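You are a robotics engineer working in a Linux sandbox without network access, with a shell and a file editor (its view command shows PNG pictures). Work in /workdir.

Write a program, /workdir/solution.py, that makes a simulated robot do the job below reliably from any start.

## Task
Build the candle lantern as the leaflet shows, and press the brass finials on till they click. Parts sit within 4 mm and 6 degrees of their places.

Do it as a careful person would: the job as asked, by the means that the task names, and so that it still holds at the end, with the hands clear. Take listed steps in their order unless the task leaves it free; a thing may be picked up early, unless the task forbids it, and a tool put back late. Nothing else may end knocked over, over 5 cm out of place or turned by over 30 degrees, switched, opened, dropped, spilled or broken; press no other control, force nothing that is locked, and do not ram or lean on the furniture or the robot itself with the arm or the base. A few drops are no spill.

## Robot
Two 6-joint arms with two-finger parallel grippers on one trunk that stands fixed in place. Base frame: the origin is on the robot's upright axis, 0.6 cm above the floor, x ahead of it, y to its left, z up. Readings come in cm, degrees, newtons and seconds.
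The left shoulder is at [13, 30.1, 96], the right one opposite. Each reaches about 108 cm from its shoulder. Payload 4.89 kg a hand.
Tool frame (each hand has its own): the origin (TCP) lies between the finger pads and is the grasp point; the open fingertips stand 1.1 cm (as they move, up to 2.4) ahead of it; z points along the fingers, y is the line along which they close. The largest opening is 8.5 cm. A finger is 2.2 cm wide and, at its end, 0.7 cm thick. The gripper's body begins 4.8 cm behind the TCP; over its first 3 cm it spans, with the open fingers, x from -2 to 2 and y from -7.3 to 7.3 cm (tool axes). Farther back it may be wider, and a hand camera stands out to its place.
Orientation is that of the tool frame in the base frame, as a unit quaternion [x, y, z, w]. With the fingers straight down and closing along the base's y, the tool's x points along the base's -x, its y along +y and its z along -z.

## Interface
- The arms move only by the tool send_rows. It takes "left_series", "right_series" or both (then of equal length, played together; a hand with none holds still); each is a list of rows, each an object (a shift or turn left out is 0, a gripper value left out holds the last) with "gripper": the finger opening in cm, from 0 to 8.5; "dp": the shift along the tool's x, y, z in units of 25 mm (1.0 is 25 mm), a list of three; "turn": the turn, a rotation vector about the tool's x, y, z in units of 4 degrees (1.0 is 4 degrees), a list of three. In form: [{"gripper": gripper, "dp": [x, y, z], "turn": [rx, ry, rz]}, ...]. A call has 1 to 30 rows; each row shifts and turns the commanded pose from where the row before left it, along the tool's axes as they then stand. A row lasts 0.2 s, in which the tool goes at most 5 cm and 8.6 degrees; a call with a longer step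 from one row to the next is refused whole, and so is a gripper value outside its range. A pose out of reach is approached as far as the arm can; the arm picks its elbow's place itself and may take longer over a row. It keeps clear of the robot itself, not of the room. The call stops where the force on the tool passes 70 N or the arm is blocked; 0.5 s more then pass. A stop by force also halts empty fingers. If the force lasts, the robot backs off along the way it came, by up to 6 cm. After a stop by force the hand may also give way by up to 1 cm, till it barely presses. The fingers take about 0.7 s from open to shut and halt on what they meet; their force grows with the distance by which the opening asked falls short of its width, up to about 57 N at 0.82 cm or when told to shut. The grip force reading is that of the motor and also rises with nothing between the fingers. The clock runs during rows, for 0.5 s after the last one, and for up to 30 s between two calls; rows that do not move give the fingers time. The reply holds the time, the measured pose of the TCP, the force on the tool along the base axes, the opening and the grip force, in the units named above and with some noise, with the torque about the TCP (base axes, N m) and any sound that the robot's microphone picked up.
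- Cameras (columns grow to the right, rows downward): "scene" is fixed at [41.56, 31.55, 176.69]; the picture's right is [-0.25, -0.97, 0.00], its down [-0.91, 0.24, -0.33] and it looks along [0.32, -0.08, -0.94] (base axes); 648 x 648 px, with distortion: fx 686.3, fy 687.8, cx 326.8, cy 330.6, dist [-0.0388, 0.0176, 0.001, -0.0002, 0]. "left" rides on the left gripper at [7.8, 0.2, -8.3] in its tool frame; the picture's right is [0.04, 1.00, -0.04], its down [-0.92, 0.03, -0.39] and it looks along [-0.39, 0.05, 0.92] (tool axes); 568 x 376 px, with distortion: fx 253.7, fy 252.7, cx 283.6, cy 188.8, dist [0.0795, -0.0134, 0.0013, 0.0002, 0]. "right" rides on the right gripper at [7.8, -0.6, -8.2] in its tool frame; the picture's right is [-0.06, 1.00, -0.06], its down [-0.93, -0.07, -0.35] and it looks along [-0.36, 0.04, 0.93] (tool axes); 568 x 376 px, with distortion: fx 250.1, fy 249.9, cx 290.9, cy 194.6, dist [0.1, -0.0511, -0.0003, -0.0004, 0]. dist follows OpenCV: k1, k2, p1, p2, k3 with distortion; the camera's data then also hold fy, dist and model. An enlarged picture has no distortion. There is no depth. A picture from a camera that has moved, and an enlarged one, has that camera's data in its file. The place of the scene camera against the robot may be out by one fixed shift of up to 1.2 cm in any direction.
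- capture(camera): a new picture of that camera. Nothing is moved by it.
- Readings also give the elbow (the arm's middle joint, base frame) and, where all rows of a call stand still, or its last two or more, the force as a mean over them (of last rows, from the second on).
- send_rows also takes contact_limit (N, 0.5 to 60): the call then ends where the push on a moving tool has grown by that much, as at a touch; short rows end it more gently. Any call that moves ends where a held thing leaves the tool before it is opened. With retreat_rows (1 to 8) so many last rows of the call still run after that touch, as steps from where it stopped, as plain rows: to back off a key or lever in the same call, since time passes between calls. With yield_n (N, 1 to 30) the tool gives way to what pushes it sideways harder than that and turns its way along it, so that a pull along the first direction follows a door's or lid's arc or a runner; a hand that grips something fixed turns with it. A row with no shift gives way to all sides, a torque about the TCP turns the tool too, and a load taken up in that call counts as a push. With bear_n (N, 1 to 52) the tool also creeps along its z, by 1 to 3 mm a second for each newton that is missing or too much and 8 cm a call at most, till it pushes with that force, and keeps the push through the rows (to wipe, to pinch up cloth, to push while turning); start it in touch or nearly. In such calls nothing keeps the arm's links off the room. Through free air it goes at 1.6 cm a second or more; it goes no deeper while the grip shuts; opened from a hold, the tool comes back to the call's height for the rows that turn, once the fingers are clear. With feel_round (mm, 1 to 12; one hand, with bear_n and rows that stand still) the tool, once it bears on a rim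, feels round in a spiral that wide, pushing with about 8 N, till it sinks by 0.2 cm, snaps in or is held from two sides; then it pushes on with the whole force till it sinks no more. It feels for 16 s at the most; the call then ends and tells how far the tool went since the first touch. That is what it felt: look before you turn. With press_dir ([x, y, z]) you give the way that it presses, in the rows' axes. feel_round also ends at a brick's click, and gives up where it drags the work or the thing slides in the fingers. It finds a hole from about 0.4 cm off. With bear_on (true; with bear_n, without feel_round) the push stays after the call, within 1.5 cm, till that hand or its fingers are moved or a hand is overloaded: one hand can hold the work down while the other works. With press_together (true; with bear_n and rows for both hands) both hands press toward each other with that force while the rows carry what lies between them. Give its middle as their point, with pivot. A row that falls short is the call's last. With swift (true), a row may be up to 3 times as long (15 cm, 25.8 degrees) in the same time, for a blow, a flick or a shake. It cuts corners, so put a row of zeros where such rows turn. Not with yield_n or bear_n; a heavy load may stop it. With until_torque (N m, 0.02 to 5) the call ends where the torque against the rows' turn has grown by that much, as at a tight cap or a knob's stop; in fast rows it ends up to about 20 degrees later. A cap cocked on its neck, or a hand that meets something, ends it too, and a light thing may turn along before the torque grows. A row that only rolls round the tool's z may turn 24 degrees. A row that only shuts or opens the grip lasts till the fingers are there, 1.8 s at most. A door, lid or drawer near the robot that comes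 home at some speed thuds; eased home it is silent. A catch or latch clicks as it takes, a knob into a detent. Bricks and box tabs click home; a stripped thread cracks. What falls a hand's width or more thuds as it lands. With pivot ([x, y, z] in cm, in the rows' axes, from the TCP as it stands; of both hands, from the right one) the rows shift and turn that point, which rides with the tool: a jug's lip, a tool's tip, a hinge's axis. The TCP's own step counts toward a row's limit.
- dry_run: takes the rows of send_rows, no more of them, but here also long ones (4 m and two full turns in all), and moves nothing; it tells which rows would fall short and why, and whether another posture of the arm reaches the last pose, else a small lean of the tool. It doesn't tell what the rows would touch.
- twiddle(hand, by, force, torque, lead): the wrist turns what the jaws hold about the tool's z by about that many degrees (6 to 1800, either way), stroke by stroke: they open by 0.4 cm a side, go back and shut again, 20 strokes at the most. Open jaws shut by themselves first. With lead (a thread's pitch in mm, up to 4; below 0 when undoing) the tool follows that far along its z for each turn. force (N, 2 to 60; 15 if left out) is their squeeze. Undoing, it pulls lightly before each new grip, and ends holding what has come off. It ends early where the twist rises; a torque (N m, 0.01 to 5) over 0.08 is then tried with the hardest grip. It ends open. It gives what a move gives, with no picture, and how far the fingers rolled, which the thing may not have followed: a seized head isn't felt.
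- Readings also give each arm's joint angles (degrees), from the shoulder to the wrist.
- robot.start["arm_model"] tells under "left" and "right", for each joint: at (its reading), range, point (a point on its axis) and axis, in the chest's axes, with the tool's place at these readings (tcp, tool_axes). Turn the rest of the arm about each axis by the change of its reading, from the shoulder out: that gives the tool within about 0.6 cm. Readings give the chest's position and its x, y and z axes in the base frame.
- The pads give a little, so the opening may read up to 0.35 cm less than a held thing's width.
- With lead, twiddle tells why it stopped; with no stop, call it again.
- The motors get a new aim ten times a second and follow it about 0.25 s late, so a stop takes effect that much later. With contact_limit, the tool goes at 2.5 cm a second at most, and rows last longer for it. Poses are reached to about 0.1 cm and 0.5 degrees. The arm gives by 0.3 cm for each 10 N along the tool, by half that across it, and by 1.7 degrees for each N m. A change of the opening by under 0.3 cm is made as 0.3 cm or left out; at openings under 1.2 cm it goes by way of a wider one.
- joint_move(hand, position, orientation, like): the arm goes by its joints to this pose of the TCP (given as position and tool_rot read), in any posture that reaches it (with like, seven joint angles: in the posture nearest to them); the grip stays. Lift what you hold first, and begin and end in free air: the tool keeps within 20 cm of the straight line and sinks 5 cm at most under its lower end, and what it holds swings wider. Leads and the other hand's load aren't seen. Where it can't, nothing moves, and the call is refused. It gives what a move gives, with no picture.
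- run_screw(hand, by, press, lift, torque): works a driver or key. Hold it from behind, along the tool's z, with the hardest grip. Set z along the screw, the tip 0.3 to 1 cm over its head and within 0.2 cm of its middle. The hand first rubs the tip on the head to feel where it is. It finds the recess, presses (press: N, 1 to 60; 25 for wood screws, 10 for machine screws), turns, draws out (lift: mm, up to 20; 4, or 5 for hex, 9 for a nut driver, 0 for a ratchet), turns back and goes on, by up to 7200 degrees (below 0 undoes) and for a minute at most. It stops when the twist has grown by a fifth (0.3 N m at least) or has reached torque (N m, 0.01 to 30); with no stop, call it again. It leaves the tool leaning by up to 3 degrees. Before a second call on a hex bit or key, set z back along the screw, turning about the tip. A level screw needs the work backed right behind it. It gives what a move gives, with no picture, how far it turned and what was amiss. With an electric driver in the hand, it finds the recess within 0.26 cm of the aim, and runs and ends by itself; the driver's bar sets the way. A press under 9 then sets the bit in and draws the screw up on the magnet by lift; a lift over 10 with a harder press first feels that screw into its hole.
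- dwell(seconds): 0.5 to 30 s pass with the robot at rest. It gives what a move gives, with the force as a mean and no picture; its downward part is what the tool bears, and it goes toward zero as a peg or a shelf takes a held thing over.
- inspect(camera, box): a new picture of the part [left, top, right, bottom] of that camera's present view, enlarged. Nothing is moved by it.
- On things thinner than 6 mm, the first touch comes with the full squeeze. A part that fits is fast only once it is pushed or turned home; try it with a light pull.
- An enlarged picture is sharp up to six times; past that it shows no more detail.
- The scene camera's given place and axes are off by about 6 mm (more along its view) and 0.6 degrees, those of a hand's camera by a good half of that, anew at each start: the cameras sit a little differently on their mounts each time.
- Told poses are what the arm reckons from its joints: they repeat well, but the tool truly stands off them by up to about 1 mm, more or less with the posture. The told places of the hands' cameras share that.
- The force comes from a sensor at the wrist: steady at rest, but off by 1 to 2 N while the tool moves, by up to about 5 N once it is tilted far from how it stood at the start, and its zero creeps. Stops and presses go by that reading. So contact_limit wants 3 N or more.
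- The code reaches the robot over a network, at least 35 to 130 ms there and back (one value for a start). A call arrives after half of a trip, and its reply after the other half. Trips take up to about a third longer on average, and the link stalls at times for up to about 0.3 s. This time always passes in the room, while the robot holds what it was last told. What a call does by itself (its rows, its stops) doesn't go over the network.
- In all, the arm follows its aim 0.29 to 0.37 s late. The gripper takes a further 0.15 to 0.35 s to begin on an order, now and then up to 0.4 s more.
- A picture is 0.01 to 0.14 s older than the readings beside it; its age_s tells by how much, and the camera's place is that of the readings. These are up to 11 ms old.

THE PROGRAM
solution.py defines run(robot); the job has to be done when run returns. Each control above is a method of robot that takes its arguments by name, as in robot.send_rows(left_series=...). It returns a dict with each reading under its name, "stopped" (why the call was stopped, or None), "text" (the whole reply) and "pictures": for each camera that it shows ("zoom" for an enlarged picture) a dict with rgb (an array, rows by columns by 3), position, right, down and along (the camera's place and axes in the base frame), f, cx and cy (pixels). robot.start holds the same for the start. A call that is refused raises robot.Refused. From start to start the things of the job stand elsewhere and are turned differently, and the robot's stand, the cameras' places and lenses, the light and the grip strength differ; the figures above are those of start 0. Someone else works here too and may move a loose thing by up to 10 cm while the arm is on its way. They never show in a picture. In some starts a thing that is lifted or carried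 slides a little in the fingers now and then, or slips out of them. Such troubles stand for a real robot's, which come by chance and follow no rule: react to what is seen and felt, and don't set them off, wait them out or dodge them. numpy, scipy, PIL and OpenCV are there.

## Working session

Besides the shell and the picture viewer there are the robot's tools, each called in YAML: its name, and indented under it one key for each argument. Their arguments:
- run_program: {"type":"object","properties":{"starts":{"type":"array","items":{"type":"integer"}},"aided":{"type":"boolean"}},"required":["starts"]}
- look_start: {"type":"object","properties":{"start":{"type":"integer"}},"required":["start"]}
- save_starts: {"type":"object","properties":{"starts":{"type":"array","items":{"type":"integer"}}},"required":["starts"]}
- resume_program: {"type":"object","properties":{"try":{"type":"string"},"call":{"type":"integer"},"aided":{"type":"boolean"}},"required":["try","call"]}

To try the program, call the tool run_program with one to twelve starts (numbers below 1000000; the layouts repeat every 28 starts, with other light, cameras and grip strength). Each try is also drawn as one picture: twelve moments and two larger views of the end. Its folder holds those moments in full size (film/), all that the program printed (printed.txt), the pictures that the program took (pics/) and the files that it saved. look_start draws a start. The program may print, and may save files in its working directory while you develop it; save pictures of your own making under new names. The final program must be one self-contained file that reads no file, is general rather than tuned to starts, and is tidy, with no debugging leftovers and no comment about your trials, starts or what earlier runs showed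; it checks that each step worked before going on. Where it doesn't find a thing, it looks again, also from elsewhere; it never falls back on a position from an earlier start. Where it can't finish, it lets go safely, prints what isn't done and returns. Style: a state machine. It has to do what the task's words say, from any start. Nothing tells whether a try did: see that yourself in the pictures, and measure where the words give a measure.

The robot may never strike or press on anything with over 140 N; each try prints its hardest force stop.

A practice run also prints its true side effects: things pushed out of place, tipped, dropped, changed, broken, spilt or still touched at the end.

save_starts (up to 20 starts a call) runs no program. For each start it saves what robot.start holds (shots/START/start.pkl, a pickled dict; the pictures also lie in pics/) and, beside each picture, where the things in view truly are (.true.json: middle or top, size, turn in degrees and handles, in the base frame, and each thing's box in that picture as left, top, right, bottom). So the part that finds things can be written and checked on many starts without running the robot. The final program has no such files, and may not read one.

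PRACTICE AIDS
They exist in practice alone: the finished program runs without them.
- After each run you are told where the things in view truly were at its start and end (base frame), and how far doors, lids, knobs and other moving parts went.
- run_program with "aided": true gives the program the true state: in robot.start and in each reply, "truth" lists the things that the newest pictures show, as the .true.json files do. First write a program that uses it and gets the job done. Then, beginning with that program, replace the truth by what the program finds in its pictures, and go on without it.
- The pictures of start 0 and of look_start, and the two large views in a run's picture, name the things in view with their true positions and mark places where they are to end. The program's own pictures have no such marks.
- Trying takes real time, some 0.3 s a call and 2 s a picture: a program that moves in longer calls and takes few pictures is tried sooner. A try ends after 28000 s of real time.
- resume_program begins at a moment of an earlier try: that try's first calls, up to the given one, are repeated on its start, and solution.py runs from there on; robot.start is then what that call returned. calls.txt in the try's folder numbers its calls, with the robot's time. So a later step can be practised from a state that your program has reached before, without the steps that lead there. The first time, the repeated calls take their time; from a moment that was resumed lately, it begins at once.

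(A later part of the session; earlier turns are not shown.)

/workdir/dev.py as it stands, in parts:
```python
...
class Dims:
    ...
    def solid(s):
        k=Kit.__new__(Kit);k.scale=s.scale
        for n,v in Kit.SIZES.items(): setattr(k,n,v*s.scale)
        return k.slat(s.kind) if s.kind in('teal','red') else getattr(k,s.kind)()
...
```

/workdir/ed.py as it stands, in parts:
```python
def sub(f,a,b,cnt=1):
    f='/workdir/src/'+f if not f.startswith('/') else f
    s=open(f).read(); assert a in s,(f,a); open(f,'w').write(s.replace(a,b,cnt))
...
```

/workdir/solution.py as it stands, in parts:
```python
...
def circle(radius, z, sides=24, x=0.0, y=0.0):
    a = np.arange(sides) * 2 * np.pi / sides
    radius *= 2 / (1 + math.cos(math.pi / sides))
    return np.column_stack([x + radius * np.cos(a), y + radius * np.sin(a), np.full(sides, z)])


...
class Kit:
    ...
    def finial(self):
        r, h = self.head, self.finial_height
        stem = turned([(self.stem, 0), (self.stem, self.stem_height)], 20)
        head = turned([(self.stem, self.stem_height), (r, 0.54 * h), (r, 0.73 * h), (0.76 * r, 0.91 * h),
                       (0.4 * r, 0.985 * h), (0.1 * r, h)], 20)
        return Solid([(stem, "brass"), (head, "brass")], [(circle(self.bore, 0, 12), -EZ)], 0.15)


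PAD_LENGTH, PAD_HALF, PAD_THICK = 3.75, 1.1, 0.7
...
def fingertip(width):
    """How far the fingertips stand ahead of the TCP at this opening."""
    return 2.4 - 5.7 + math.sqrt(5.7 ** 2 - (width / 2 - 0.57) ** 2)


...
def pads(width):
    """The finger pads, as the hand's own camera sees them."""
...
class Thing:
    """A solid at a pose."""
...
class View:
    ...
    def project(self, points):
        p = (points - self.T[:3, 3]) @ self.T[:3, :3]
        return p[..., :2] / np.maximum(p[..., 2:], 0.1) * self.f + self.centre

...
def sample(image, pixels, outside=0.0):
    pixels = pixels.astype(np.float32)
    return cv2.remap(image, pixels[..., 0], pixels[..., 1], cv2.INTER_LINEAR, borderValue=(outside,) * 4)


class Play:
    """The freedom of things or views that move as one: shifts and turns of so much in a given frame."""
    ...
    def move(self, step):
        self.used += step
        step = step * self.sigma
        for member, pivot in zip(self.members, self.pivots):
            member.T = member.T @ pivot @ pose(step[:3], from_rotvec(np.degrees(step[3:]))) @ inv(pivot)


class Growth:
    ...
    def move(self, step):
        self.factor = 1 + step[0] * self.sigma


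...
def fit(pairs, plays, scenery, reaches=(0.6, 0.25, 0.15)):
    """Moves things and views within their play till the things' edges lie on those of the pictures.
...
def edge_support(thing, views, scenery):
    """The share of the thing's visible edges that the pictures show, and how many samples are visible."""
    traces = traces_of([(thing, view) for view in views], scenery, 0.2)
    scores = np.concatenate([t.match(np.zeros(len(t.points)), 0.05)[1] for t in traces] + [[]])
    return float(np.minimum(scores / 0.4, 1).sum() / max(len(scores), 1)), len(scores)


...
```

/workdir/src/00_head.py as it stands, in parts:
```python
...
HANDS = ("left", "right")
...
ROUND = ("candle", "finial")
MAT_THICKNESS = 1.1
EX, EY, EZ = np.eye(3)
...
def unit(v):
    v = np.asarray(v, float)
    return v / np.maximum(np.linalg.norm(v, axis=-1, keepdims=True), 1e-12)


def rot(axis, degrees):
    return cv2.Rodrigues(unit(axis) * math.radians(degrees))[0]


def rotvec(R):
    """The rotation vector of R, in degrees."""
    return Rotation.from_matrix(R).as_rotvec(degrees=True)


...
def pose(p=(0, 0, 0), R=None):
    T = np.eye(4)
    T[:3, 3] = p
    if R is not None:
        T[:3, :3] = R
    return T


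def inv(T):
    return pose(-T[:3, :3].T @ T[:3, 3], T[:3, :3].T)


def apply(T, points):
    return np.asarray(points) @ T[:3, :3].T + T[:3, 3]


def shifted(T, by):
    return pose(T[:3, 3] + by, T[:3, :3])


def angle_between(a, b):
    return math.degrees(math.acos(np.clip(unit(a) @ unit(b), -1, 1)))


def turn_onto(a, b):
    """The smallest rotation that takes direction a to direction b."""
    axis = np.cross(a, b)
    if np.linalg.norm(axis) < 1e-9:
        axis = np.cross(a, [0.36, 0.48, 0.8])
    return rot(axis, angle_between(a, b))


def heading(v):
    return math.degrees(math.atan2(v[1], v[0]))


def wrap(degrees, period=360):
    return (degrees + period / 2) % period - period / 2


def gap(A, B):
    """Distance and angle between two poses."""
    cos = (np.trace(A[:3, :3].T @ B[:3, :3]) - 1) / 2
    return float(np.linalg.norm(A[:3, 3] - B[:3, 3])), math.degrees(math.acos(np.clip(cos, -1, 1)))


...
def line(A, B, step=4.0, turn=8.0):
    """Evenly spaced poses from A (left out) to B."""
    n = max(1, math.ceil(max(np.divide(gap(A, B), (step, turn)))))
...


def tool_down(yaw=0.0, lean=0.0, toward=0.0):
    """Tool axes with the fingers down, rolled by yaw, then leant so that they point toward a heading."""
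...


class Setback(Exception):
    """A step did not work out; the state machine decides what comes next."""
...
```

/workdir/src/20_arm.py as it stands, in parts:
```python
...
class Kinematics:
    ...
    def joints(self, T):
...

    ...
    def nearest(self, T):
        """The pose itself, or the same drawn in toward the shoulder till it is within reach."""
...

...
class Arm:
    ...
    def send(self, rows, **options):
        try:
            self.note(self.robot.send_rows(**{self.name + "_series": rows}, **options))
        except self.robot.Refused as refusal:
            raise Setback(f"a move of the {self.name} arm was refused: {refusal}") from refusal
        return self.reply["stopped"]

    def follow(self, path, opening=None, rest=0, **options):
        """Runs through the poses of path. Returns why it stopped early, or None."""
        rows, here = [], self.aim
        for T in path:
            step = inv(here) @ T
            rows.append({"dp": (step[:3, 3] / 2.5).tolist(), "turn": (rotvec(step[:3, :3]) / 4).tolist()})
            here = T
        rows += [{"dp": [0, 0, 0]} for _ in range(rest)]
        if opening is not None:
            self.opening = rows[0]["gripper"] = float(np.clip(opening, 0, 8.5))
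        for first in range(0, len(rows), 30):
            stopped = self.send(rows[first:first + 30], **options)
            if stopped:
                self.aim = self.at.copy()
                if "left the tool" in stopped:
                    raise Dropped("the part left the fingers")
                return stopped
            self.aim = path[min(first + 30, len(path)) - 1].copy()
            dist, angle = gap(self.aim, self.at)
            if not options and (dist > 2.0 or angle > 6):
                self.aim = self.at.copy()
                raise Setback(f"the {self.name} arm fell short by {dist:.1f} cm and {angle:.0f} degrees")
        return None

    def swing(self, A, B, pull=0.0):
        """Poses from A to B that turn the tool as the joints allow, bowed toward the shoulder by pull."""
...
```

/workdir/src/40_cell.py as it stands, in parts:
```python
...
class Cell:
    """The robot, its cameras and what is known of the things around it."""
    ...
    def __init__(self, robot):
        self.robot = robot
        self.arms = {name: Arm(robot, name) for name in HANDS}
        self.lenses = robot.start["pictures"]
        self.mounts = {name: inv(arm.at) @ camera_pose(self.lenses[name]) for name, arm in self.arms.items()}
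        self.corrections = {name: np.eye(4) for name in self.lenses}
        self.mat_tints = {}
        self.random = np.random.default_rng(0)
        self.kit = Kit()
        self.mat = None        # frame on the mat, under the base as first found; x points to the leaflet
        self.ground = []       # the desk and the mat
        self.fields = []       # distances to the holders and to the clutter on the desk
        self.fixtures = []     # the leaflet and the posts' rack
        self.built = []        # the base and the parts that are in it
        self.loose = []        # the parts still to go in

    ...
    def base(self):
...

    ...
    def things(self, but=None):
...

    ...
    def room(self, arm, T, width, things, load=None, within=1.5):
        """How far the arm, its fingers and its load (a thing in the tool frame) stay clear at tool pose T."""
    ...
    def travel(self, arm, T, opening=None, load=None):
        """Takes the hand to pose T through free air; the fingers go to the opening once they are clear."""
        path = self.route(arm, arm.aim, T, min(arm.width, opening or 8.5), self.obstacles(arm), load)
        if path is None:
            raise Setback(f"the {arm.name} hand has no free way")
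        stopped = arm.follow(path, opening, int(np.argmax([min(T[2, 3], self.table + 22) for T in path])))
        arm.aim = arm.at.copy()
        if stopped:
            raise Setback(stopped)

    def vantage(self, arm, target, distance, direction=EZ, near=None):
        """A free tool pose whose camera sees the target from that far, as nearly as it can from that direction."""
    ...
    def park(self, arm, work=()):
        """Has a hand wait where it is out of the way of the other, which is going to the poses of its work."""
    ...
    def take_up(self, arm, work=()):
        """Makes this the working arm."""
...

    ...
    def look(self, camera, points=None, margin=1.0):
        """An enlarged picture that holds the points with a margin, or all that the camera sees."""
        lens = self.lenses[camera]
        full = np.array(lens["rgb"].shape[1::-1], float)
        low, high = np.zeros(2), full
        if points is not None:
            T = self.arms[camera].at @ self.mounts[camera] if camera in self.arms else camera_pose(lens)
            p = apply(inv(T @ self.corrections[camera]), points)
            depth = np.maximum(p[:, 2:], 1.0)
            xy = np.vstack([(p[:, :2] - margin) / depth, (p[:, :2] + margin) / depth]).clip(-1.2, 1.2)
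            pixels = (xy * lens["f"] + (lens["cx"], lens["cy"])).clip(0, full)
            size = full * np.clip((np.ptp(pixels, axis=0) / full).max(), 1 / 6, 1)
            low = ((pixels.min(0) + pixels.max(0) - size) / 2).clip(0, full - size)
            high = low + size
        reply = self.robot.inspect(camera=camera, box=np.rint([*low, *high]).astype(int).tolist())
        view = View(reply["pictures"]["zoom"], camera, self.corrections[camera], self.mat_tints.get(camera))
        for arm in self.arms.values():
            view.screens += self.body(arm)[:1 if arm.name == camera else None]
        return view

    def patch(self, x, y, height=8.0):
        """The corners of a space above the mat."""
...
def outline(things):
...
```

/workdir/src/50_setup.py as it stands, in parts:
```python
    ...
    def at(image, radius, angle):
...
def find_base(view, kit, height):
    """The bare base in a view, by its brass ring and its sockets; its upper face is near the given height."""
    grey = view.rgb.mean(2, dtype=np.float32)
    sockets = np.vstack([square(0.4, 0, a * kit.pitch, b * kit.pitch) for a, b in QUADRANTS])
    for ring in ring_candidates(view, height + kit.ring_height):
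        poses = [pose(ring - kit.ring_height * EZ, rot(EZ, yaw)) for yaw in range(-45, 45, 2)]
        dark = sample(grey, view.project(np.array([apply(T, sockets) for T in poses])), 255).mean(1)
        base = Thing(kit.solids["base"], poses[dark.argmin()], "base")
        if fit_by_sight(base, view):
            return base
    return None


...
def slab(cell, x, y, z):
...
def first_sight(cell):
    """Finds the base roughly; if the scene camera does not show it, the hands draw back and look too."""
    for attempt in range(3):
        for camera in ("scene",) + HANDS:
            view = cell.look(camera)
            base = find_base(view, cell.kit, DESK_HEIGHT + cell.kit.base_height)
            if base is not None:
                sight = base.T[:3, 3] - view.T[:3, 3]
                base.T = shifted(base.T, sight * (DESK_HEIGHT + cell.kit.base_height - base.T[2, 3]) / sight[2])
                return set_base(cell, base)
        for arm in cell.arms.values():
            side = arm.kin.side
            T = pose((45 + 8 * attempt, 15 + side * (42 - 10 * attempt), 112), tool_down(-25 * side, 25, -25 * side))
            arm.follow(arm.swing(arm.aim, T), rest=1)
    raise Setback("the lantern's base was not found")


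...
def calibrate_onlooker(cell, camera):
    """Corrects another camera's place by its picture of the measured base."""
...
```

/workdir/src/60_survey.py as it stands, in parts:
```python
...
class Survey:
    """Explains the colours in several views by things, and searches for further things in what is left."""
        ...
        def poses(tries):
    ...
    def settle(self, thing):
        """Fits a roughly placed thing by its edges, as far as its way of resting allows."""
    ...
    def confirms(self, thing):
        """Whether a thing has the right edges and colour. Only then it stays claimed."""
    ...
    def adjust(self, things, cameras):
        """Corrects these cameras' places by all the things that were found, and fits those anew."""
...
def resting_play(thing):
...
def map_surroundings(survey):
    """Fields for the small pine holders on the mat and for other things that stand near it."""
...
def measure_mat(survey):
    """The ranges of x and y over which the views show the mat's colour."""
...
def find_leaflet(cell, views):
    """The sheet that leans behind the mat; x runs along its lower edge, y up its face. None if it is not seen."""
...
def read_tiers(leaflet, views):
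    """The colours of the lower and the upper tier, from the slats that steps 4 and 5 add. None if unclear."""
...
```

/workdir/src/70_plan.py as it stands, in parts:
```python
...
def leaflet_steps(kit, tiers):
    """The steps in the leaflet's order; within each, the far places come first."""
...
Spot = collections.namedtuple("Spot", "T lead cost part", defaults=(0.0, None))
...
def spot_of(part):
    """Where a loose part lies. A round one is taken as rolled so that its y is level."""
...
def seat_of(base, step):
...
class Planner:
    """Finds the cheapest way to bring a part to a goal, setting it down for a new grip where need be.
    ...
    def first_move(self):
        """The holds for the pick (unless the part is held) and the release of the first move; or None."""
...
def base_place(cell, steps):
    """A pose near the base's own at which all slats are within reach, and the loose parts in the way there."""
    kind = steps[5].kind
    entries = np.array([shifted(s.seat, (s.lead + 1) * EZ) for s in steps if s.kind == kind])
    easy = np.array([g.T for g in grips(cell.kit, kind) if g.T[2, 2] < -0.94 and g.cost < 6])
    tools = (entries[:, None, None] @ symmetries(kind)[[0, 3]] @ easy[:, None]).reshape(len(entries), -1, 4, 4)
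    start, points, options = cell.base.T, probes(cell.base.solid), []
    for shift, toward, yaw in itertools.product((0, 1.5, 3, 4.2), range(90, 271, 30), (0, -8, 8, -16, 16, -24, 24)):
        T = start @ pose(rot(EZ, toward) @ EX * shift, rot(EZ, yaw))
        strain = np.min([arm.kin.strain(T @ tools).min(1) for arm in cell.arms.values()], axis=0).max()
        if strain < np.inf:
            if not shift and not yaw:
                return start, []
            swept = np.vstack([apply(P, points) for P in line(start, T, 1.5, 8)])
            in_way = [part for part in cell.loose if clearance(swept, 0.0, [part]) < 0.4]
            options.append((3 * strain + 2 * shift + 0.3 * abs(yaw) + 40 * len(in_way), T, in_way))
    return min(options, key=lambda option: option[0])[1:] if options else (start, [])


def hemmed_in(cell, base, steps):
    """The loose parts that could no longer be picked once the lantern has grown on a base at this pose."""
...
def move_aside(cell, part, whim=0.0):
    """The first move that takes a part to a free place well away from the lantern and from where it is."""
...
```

```bash
cd /workdir && python3 - <<'EOF'
exec(open('ed.py').read())
sub('70_plan.py','3 * strain + 2 * shift + 0.3 * abs(yaw)','3 * strain + 1.5 * shift + 0.6 * abs(yaw)')
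sub('20_arm.py','''    def follow(self, path, opening=None, rest=0, **options):
        """Runs through the poses of path. Returns why it stopped early, or None."""''','''    def follow(self, path, opening=None, from_row=0, **options):
        """Runs through the poses of path. Returns why it stopped early, or None."""''')
sub('20_arm.py','''        rows += [{"dp": [0, 0, 0]} for _ in range(rest)]
''','')
sub('20_arm.py','rows[0]["gripper"]','rows[from_row]["gripper"]')
sub('20_arm.py','''{"dp": (step[:3, 3] / 2.5).tolist(), "turn": (rotvec(step[:3, :3]) / 4).tolist()}''','''{"dp": (step[:3, 3] / 2.5).round(6).tolist(),
                         "turn": (rotvec(step[:3, :3]) / 4).round(6).tolist()}''')
sub('50_setup.py','arm.follow(arm.swing(arm.aim, T), rest=1)','arm.follow(arm.swing(arm.aim, T) + [T])')
sub('20_arm.py','''        return self.reply["stopped"]
''','''        LOG.call(self, rows, options)  #DEV
        return self.reply["stopped"]
''')
sub('40_cell.py','''        return view

    def patch''','''        LOG.view(self, view)  #DEV
        return view

    def patch''')
EOF
cat > src/05_dev.py <<'EOF'
import pickle, time, traceback, sys  #DEV
class LOG:  #DEV
    lines, views, t, n, cell = [], [], 0.0, 0, None  #DEV
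    def say(*a):  #DEV
        LOG.lines.append('%d %.0f ' % (LOG.n, LOG.t) + ' '.join(str(np.round(x, 2).tolist()) if isinstance(x, (float, np.floating, np.ndarray, tuple)) else str(x) for x in a))  #DEV
    def call(arm, rows, options):  #DEV
        LOG.t, LOG.n = arm.reply['time_s'], LOG.n + 1  #DEV
        extra = {k: v for k, v in arm.reply.items() if not k.startswith(('left_', 'right_', 'chest')) and k not in ('text', 'pictures', 'time_s') and v}  #DEV
        LOG.say('   >', arm.name, len(rows), options or '', arm.at[:3, 3], 'w', float(arm.width), 'F', arm.force.round(1), extra or '')  #DEV
    def view(cell, v):  #DEV
        LOG.n += 1  #DEV
        LOG.views.append((LOG.n, v.camera, cv2.imencode('.png', v.rgb)[1], v.f, v.centre, v.told, v.T.copy(), v.mat_tint, {n: (a.at.copy(), a.joints.copy(), a.width) for n, a in cell.arms.items()}, [[(t.kind, t.T.copy(), t.rest and tuple(t.rest)) for t in g] for g in (cell.fixtures, cell.built, cell.loose)]))  #DEV
    def save(cell):  #DEV
        open('log.txt', 'w').write('\n'.join(LOG.lines) + '\n')  #DEV
        pickle.dump(dict(views=LOG.views, start=dict(cell.robot.start), scale=cell.kit.scale, mat=cell.mat, corrections=cell.corrections, tints=cell.mat_tints, fields=[f.__dict__ for f in cell.fields], ground=[g.solid.vertices for g in cell.ground]), open('log.pkl', 'wb'))  #DEV
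def sixD(T): return np.r_[T[:3, 3], rotvec(T[:3, :3])]  #DEV
EOF
cat > src/80_steps.py <<'EOF'


# ---------------------------------------------------------------- looking at the work

SURVEY_POINTS = ((-3, 28), (-8, 14), (-10, 0), (-8, -14), (-3, -28))
PLACE_TOLERANCE = (0.35, 5.0)


def look_around(cell, attempt):
    """Views of the whole mat from the hands and the scene camera; every attempt looks from other sides."""
    views, left, right = [], *cell.arms.values()
    spread = 1 + 0.3 * (attempt % 3 == 2)
    points = [apply(cell.mat, (x, y * spread, 0)) for x, y in SURVEY_POINTS]
    direction = EZ + 0.5 * (attempt > 0) * rot(EZ, 100 * attempt) @ EX
    for arm, order in ((left, points), (right, points[::-1])):
        for point in order:
            if min(left, right, key=lambda a: np.linalg.norm(point - a.kin.origin)) is arm:
                T = cell.vantage(arm, point, 36 * spread, direction)
                if T is not None:
                    cell.take_up(arm, [T])
                    cell.travel(arm, T, 8.5)
                    views.append(cell.look(arm.name))
        cell.park(arm)
    return views + [cell.look("scene", cell.patch((-26, 20), (y - 22, y + 22), 0), 0) for y in (-32, 0, 32)]


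def lantern_play(cell, shift=0.4, turn=2.0):
    return Play(cell.built, (shift, shift, 0.05), (0, 0, turn), cell.base.T)


def lantern_support(cell, views, scenery):
    scores = np.array([edge_support(thing, views, scenery) for thing in cell.built])
    return scores[:, 0] @ scores[:, 1] / (scores[:, 1].sum() + 10)


def put_lantern(cell, T):
    change = T @ inv(cell.base.T)
    for thing in cell.built:
        thing.T = change @ thing.T


def find_lantern(cell, views):
    """Finds what has been built so far, also if it has been moved."""
    before = cell.base.T
    fit(list(itertools.product(cell.built, views)), [lantern_play(cell)], cell.things(), (0.6, 0.25))
    if lantern_support(cell, views, cell.things()) > 0.6:
        return
    put_lantern(cell, before)
    found = Survey(cell, views, cell.fixtures + [t for t in cell.loose if t.kind == "top"]).complete(["base"])
    if not found:
        raise Setback("the lantern is not where it was")
    turn = wrap(heading(found[0].T[:3, 0]) - heading(before[:3, 0]), 90)
    put_lantern(cell, pose(np.r_[found[0].T[:2, 3], before[2, 3]], rot(EZ, turn) @ before[:3, :3]))


def take_stock(cell, kinds, attempt):
    """Finds the lantern, the loose parts of these kinds, and what stands around them."""
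    views = look_around(cell, attempt)
    find_lantern(cell, views)
    survey = Survey(cell, views, cell.things())
    for part in cell.loose:
        survey.settle(part)
    kept = [part for part in cell.loose if survey.confirms(part)]
    wanted = collections.Counter(kinds + ["rack"]) - collections.Counter(t.kind for t in kept + cell.fixtures)
    found = survey.complete(list(wanted.elements()))
    if not cell.fields:
        survey.adjust(kept + found, cell.onlookers)
        cell.ground = [slab(cell, (-27, 70), (-120, 120), (-40, -MAT_THICKNESS)),
                       slab(cell, *measure_mat(survey), (-2, 0))]
    cell.fields = map_surroundings(survey)
    cell.fixtures += [t for t in found if t.kind == "rack"]
    cell.loose = kept + [t for t in found if t.kind != "rack"]
    LOG.say('stock', len(kept), [(t.kind, apply(inv(cell.mat), t.middle).round(1).tolist(), t.dbg) for t in found], REJ); REJ.clear()  #DEV
    for candle in found:
        if candle.kind == "candle":
            find_wick(cell, candle)


def find_wick(cell, candle):
    """Turns the candle's pose end for end if the wick is not at its upper end."""
    height, axis = cell.kit.candle_height, candle.T[:3, 2]
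    ends = [candle.T, candle.T @ pose(height * EZ, rot(EY, 180))]
    arm = min(cell.arms.values(), key=lambda a: np.linalg.norm(candle.middle - a.kin.origin))
    shown, hidden = ends if axis @ (unit(arm.kin.origin - candle.middle) + 2 * EZ) > 0 else ends[::-1]
    face = apply(shown, np.vstack([circle(r, height) for r in np.arange(0.05, 1.0, 0.05)]))
    view = cell.look("scene", face, 3)
    if angle_between(view.T[:3, 3] - face[0], shown[:3, 2]) > 55 or view.hidden(face, cell.things(candle)).any():
        T = cell.vantage(arm, face[0], 30, shown[:3, 2] + 0.7 * EZ)
        if T is None:
            raise Setback("the candle's ends cannot be looked at")
        cell.take_up(arm, [T])
        cell.travel(arm, T, 8.5)
        view = cell.look(arm.name, face, 3)
    brightness = sample(view.rgb.mean(2, dtype=np.float32), view.project(face)[None])[0]
    LOG.say('wick', view.camera, np.percentile(brightness, (1, 3, 10, 75)))  #DEV
    candle.T = shown if np.percentile(brightness, 3) < 0.7 * np.percentile(brightness, 75) else hidden


def without_spin(part, before):
    """A round part's pose, turned about its own axis no more than the pose before."""
    if part.kind not in ROUND:
        return part.T
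    return pose(part.T[:3, 3], turn_onto(before[:3, 2], part.T[:3, 2]) @ before[:3, :3])


def sight_part(cell, arm, part):
    """Measures a loose part with the camera of the hand that is about to pick it."""
    view, scenery = cell.look(arm.name, outline([part]), 1.5), cell.things(but=part)
    results = []
    for reaches in ((0.4, 0.2, 0.15), (1.3, 0.5, 0.2)):
        trial = part.at(part.T)
        fit([(trial, view)], [resting_play(trial)], scenery, reaches)
        support, count = edge_support(trial, [view], scenery)
        LOG.say('sight', part.kind, support, count, sixD(inv(part.T) @ trial.T))  #DEV
        results.append((support * count / (count + 5), without_spin(trial, part.T)))
        if results[-1][0] > 0.7:
            break
    support, T = max(results, key=lambda result: result[0])
    if support < 0.5:
        raise Setback(f"the {NAMES[part.kind]} is not where it was")
    part.T = T


def sight_load(cell, arm, load, at_lantern):
    """Measures how a part sits in the fingers, and where the lantern stands as this hand sees it."""
    held, marks = load.at(arm.at @ load.T), Thing(pads(round(arm.width, 2)), arm.at)
    lantern = cell.built if at_lantern else []
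    subjects = [held, marks] + lantern
    own, *others = [cell.look(camera, outline(subjects), 1.5) for camera in (arm.name, cell.other(arm).name, "scene")]
    for view in [own] + others:
        view.screens = [Thing(t.solid, t.T, fuzz=-0.03) for t in view.screens]
    scenery, contact = cell.things() + [held], arm.at @ pose((fingertip(arm.width) - 0.7) * EZ)
    plays = [Play([held], (0.4, 0.04, 0.4), (3 if load.kind in ROUND + ("top",) else 0.7, 6, 1.5), contact)]
    plays += [Play([view], 0.15, 0.03) for view in others] + [lantern_play(cell)] * at_lantern
    for reaches in ((0.4, 0.2, 0.15), (1.6, 0.8, 0.4, 0.2)):
        fit(list(itertools.product(subjects, [own] + others)), plays, scenery, reaches)
        support, count = edge_support(held, [own] + others, scenery)
        LOG.say('load', load.kind, *[edge_support(held, [v], scenery) for v in [own] + others], 'pads', *[edge_support(marks, [v], scenery) for v in [own] + others], 'lantern', float(lantern_support(cell, [own] + others, scenery)), 'moved', *[p.used * p.sigma * np.repeat([1, 57.3], 3) for p in plays[:1]], *[(p.used * p.sigma)[:3] for p in plays[1:]])  #DEV
        if support * count / (count + 10) > 0.55 and (not at_lantern or lantern_support(cell, [own] + others, scenery) > 0.55):
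            load.T = without_spin(load.at(inv(arm.at) @ held.T), load.T)
            return
    raise Setback(f"the {NAMES[load.kind]} in the fingers or the lantern was not seen")


def sight_seated(cell, step):
    """The part of a step as it is seen on the lantern, and how far it is off its place."""
    seat = cell.base.T @ step.seat
    part = Thing(cell.kit.solids[step.kind], seat, step.kind)
    views = [cell.look(camera, outline(cell.built + [part]), 1.5) for camera in HANDS]
    scenery = cell.things() + [part]
    fit(list(itertools.product(cell.built, views)), [lantern_play(cell)] + [Play([v], 0.08, 0.03) for v in views],
        scenery, (0.4, 0.2))
    part.T = seat = cell.base.T @ step.seat
    fit([(part, view) for view in views], [Play([part], (0.15, 0.15, 0.4), 2)], scenery, (0.6, 0.25, 0.15))
    support, count = edge_support(part, views, scenery)
    part.T = without_spin(part, seat)
    LOG.say('seated', step.kind, *[edge_support(part, [v], scenery) for v in views], sixD(inv(seat) @ part.T))  #DEV
    if support * count / (count + 8) < 0.5:
        raise Setback(f"the {NAMES[step.kind]} is not seen in its place")
    return part, gap(seat, part.T)


# ---------------------------------------------------------------- handling the parts

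TOUCH = 6.0  # N


def creep(arm, T, step=0.45, limit=TOUCH):
    """Goes straight to T, slowly and only as far as the first touch. Returns the distance that is left."""
    arm.follow(line(arm.aim, T, step, 3), contact_limit=limit)
    return gap(arm.at, T)[0]


def glide(arm, T, step=1.2):
    stopped = arm.follow(line(arm.aim, T, step, 4))
    if stopped:
        raise Setback(stopped)


def standoff(T, grip):
    return T @ pose(-grip.back * EZ)


def close_on(arm, T, grip, part):
    """Goes in from the standoff and shuts the fingers on a part."""
    glide(arm, standoff(T, grip))
    if creep(arm, T) > 0.25:
        glide(arm, standoff(T, grip))
        raise Setback(f"the fingers touched something on their way to the {NAMES[part.kind]}")
    opening = arm.opening
    if abs(arm.grip(grip.width - 0.55 if part.kind == "candle" else max(grip.width - 0.9, 0)) + 0.08 - grip.width) > 0.3:
        arm.grip(opening)
        glide(arm, standoff(T, grip))
        raise Setback(f"the fingers did not close on the {NAMES[part.kind]}")


def let_go(arm, grip, opening):
    arm.grip(opening)
    glide(arm, arm.kin.nearest(standoff(arm.aim, grip)), 1.0)


def press_pose(cell, finial):
    """An arm and a tool pose in which the shut fingertips just touch a finial's crown, as upright as can be."""
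    crown, options = apply(finial.T, cell.kit.finial_height * EZ), []
    for arm in cell.arms.values():
        outward = heading(crown - arm.kin.origin)
        for lean, side, roll in itertools.product(range(0, 41, 5), (0, -25, 25), (0, 90, -90, 180)):
            R = tool_down(outward + side + roll, lean, outward + side)
            edge = -unit(R[2] * (1, 1, 0)) * (PAD_HALF - 0.3, PAD_THICK - 0.3, 0) * min(lean / 10, 1)
            T = pose(crown - R @ (edge + fingertip(0) * EZ), R)
            strain = arm.kin.strain(np.array([T, shifted(T, 2.5 * EZ)])).max()
            options.append((strain + lean + 0.1 * gap(arm.at, T)[0], arm, T))
    for cost, arm, T in sorted(options, key=lambda option: option[0]):
        if cost < np.inf and cell.room(arm, shifted(T, -0.5 * EZ), 0, cell.things(but=finial)) > 0.3:
            return arm, T
    raise Setback("no hand can press this finial")


def press(arm, T):
    """Pushes down from a little above T with a growing force. Returns whether a click was heard."""
    heard = False
    arm.follow([arm.aim] * 2)
    zero, way = arm.force, unit(-EZ - T[2, 2] * T[:3, 2])
    creep(arm, shifted(T, -1.0 * EZ), 0.3)
    for _ in range(12):
        arm.follow(line(arm.aim, shifted(arm.aim, 0.25 * way), 0.15) + [shifted(arm.aim, 0.25 * way)] * 2)
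        LOG.say('press', arm.force - zero, arm.at[:3, 3] - T[:3, 3], arm.reply['text'][-200:] if 'click' in arm.reply['text'] else '')  #DEV
        heard |= "click" in arm.reply["text"]
        if (arm.force - zero)[2] > 48:
            break
    glide(arm, shifted(T, 2.5 * EZ))
    return heard
EOF
cat > src/90_job.py <<'EOF'


# ---------------------------------------------------------------- the job

class State(enum.Enum):
    """Each state is carried out by the method of Job with its name, which returns the next state."""
    CALIBRATE = enum.auto()
    READ_LEAFLET = enum.auto()
    SURVEY = enum.auto()
    PREPARE = enum.auto()
    PLAN = enum.auto()
    PICK = enum.auto()
    SLIDE = enum.auto()
    CARRY = enum.auto()
    PUT = enum.auto()
    CHECK = enum.auto()
    PRESS = enum.auto()
    RECOVER = enum.auto()
    FINISH = enum.auto()
    END = enum.auto()


class Job:
    """The state machine that builds the lantern."""

    PATIENCE = 3  # setbacks in a row

    def __init__(self, robot):
        self.cell = Cell(robot)
        self.todo = None       # the steps that are left
        self.done = []
        self.pick_hold = self.put_hold = None
        self.step = None       # the step that the present move completes, if it does
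        self.load = None       # the part in the fingers, in the tool's frame
        self.set_aside = []
        self.setbacks = 0

    def run(self):
        state = State.CALIBRATE
        while state is not State.END:
            LOG.say(state.name, 'cpu', round(time.process_time()))  #DEV
            try:
                state = getattr(self, state.name.lower())()
            except Setback as setback:
                print(f"{state.name.lower()}: {setback}")
                LOG.say('SETBACK', setback); print('  at call', LOG.n)  #DEV
                self.setbacks += 1
                if isinstance(setback, Dropped):
                    self.load = None
                if state is State.FINISH:
                    break
                state = State.RECOVER if self.setbacks <= self.PATIENCE else State.FINISH

    @property
    def arm(self):
        return self.put_hold.arm

    def calibrate(self):
        cell = self.cell
        first_sight(cell)
        arm = calibrate(cell)
        cell.park(arm)
        cell.onlookers = ("scene", cell.other(arm).name)
        for camera in cell.onlookers:
            if not calibrate_onlooker(cell, camera):
                raise Setback(f"the {camera} camera does not show the base")
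        return State.READ_LEAFLET

    def read_leaflet(self):
        cell = self.cell
        views = [cell.look("scene", cell.patch((9, 30), (-24, 24), 24), 0)] + [cell.look(hand) for hand in HANDS]
        leaflet = find_leaflet(cell, views)
        tiers = leaflet and (read_tiers(leaflet, views[:1]) or read_tiers(leaflet, views))
        if not tiers:
            raise Setback("the leaflet could not be read")
        cell.fixtures = [leaflet]
        self.todo = leaflet_steps(cell.kit, tiers)
        return State.SURVEY

    def survey(self):
        take_stock(self.cell, [step.kind for step in self.todo], self.setbacks)
        return State.PREPARE

    def prepare(self):
        """Before the first post goes in: draws the base within reach, and clears the parts that it would hem in."""
        cell = self.cell
        if self.done:
            return State.PLAN
        place, in_way = base_place(cell, self.todo)
        for part in itertools.chain(in_way, hemmed_in(cell, place, self.todo)):
            if self.set_aside.count(part) < 3 and self.begin(move_aside(cell, part)):
                self.set_aside.append(part)
                return State.PICK
        if place is not cell.base.T and not in_way:
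            if self.begin(Planner(cell, "base", [spot_of(cell.base)], [Spot(place, 0.0)]).first_move()):
                return State.PICK
        return State.PLAN

    def begin(self, move, step=None, goal=None):
        if move is not None:
            self.pick_hold, self.put_hold = move[0], move[-1]
            self.step = step if self.put_hold.spot is goal else None
            LOG.say('move', self.arm.name, self.step and self.step.kind, *[(angle_between(h.T[:3, 2], -EZ), h.opening - h.grip.width) for h in move], *[self.arm.kin.joints(h.T).round() for h in move], sixD(move[0].grip.T))  #DEV
        return move is not None

    def plan(self):
        """Plans the next move toward the leaflet's next step; if a part is in the way, it is set aside first."""
        cell, whim = self.cell, 8.0 * self.setbacks
        if not self.todo:
            return State.FINISH
        kind = self.todo[0].kind
        parts = [part for part in cell.loose if part.kind == kind]
        if not parts:
            raise Setback(f"no {NAMES[kind]} is to be seen")
        for step in [step for step in self.todo if step.kind == kind][:2]:
            goal = seat_of(cell.base.T, step)
            if self.begin(Planner(cell, kind, [spot_of(p) for p in parts], [goal], whim=whim).first_move(), step, goal):
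                return State.PICK

        def nearness(other):
            return min(np.linalg.norm(other.middle - part.middle) for part in parts)

        for other in sorted(cell.loose, key=nearness):
            if 0 < nearness(other) < 11 and other not in self.set_aside and self.begin(move_aside(cell, other, whim)):
                self.set_aside.append(other)
                return State.PICK
        raise Setback(f"there is no way to bring a {NAMES[kind]} to its place")

    def pick(self):
        cell, (arm, spot, grip, T, opening) = self.cell, self.pick_hold
        part, before = spot.part, spot.part.T
        cell.take_up(arm, [T, self.put_hold.T])
        cell.travel(arm, standoff(T, grip), opening)
        sight_part(cell, arm, part)
        T = part.T @ inv(before) @ T
        if max(np.divide(gap(T, self.pick_hold.T), (0.3, 4))) > 1:
            return State.PREPARE
        close_on(arm, T, grip, part)
        if part is cell.base:
            return State.SLIDE
        cell.loose.remove(part)
        self.load = part
        part.T = inv(arm.at) @ T @ inv(grip.T)
        glide(arm, shifted(T, spot.lead * EZ), 0.8)
        return State.CARRY

    def slide(self):
        """Draws the bare base over the mat."""
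        arm, grip, start = self.arm, self.put_hold.grip, self.arm.at
        try:
            creep(arm, shifted(self.put_hold.T, (arm.aim[2, 3] - self.put_hold.T[2, 3]) * EZ), limit=2 * TOUCH)
        finally:
            put_lantern(self.cell, arm.at @ inv(start) @ self.cell.base.T)
            let_go(arm, grip, self.put_hold.opening)
        sight_part(self.cell, arm, self.cell.base)
        return State.PLAN

    def target(self):
        """The tool pose that puts the load, as it sits in the fingers, at its spot."""
        _, spot, grip, T, _ = self.put_hold
        now = seat_of(self.cell.base.T, self.step).T if self.step else spot.T
        return now @ inv(spot.T) @ T @ inv(grip.T) @ inv(self.load.T)

    def carry(self):
        """Brings the load over its spot and measures it there."""
        cell, arm, lead = self.cell, self.arm, self.put_hold.spot.lead
        for _ in range(3):
            before = self.target()
            cell.travel(arm, arm.kin.nearest(shifted(before, (lead + 2) * EZ)), load=self.load)
            sight_load(cell, arm, self.load, self.step is not None)
            if max(np.divide(gap(before, self.target()), (0.6, 5))) < 1:
                return State.PUT
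        raise Setback(f"the {NAMES[self.load.kind]} keeps sliding in the fingers")

    def put(self):
        """Lowers the load into its place, or onto the mat, and lets go."""
        cell, (arm, spot, grip, _, opening), part = self.cell, self.put_hold, self.load
        T = self.target()
        entry = shifted(T, spot.lead * EZ)
        glide(arm, entry)
        creep(arm, shifted(T, -0.08 * EZ))
        LOG.say('put', arm.at[:3, 3] - T[:3, 3], gap(arm.at, T))  #DEV
        if arm.at[2, 3] - T[2, 3] > min(0.4, spot.lead - 0.8):
            glide(arm, entry)
            raise Setback(f"the {NAMES[part.kind]} did not go in")
        part.T, self.load = arm.at @ part.T, None
        let_go(arm, grip, opening)
        if self.step:
            return State.CHECK
        part.T, part.rest = self.put_hold.T @ inv(grip.T), UPRIGHT
        cell.loose.append(part)
        return State.PREPARE

    def check(self):
        """Looks whether the part sits in its place."""
        part, off = sight_seated(self.cell, self.step)
        if part.kind == "finial":
            self.cell.built.append(part)
            return State.PRESS
        if max(np.divide(off, PLACE_TOLERANCE)) > 1:
            raise Setback(f"the {NAMES[part.kind]} is {off[0]:.1f} cm and {off[1]:.0f} degrees off its place")
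        return self.complete(part)

    def complete(self, part):
        part.T = self.cell.base.T @ self.step.seat
        self.cell.built.append(part)
        self.done.append(self.step)
        self.todo = [step for step in self.todo if step is not self.step]
        self.setbacks = 0
        return State.PLAN

    def press(self):
        cell = self.cell
        try:
            arm, T = press_pose(cell, cell.built[-1])
            LOG.say('presser', arm.name, angle_between(T[:3, 2], -EZ), arm.kin.joints(T).round())  #DEV
            cell.take_up(arm, [T])
            cell.travel(arm, shifted(T, 1.2 * EZ), 0)
            heard = press(arm, T)
        finally:
            cell.built.pop()
        part, off = sight_seated(cell, self.step)
        print('finial', heard, np.round(off, 2))  #DEV
        return self.complete(part)

    def recover(self):
        if self.todo is None:
            return State.CALIBRATE
        if self.load is not None:
            return State.CARRY
        return State.SURVEY

    def finish(self):
        for arm in sorted(self.cell.arms.values(), key=lambda a: gap(a.at, self.cell.mat)[0]):
            self.cell.park(arm)
        print('left', [step.kind for step in self.todo], 'time', LOG.t, 'calls', LOG.n, 'cpu', round(time.process_time()))  #DEV
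        return State.END


def run(robot):
    job = Job(robot)  #DEV
    try: return job.run()  #DEV
    except Exception: return traceback.print_exc(file=sys.stdout)  #DEV
    finally: LOG.save(job.cell)  #DEV
    Job(robot).run()
EOF
python3 - <<'EOF'
exec(open('/workdir/ed.py').read())
sub('00_head.py','MAT_THICKNESS =','NAMES = dict(base="base", post="post", candle="candle", teal="teal slat", red="red slat", top="top", finial="finial")\nMAT_THICKNESS =')
sub('40_cell.py','min(arm.width, opening or 8.5)','min(arm.width, 8.5 if opening is None else opening)')
sub('40_cell.py','        self.mat_tints = {}\n','        self.mat_tints = {}\n        self.onlookers = ()    # the cameras that were calibrated from afar\n')
sub('50_setup.py','base = Thing(kit.solids["base"], poses[dark.argmin()], "base")','base = Thing(kit.solids["base"], poses[dark.argmin()], "base", rest=UPRIGHT)')
EOF
cat src/*.py > solution.py; python3 -c "import solution"
```

```text
(no output)
```

run_program:
  starts: [0]

```text
start 0: the program ran to its end; ended at 340 s after 195 calls; force stops 0; side effects: none; picture: runs/011_start0/film.png
truly, at the start (base frame, cm): grooved post middle [89.4, 44.8, 83.0], turned 87.0 degrees; grooved post middle [89.1, 39.1, 83.0], turned 87.0 degrees; grooved post middle [83.2, 45.1, 83.0], turned 88.0 degrees; grooved post middle [82.9, 39.4, 83.0], turned 174.0 degrees; teal slat middle [72.0, 42.4, 78.6], turned -94.0 degrees; teal slat middle [82.5, -10.1, 78.6], turned 87.0 degrees; teal slat middle [72.8, -11.6, 78.6], turned 87.0 degrees; teal slat middle [88.9, -11.9, 78.6], turned -93.0 degrees; red slat middle [76.9, 42.6, 78.6], turned -93.0 degrees; red slat middle [79.2, -11.4, 78.6], turned 87.0 degrees; red slat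 middle [76.0, -11.2, 78.6], turned 87.0 degrees; red slat middle [85.7, -11.7, 78.6], turned -93.0 degrees; pillar candle middle [90.4, 30.5, 80.2], turned 78.0 degrees; lantern top middle [72.8, 3.4, 80.9], turned 58.0 degrees; brass finial middle [82.7, 32.3, 77.5], turned 129.0 degrees; brass finial middle [69.6, 21.5, 77.5], turned 83.0 degrees
truly, at the end (base frame, cm): grooved post middle [88.8, 11.6, 83.2], turned 87.0 degrees; grooved post middle [89.3, 21.4, 83.2], turned 88.0 degrees; grooved post middle [79.0, 12.1, 83.2], turned 87.0 degrees; grooved post middle [79.5, 21.9, 83.2], turned 177.0 degrees; teal slat middle [72.0, 42.4, 78.6], turned -94.0 degrees; teal slat middle [82.5, -10.1, 78.6], turned 87.0 degrees; teal slat middle [72.8, -11.6, 78.6], turned 87.0 degrees; teal slat middle [88.9, -11.9, 78.6], turned -93.0 degrees; red slat middle [76.9, 42.6, 78.6], turned -93.0 degrees; red slat middle [79.2, -11.4, 78.6], turned 87.0 degrees; red slat middle [76.0, -11.2, 78.6], turned 87.0 degrees; red slat middle [85.7, -11.7, 78.6], turned -93.0 degrees; pillar candle middle [84.1, 16.7, 82.5], turned -11.0 degrees; lantern top middle [72.8, 3.4, 80.9], turned 58.0 degrees; brass finial middle [82.8, 32.3, 77.5], turned 42.0 degrees; brass finial middle [69.7, 21.5, 77.5], turned -4.0 degrees
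tiers [ 0.043 -0.087]
put: the post did not go in
  at call 47
put: the candle did not go in
  at call 136
pick: the left hand has no free way
  at call 147
pick: the left hand has no free way
  at call 163
survey: the lantern is not where it was
  at call 178
survey: the lantern is not where it was
  at call 195
left ['teal', 'teal', 'teal', 'teal', 'red', 'red', 'red', 'red', 'top', 'finial', 'finial', 'finial', 'finial'] time 339.3 calls 195 cpu 73
```

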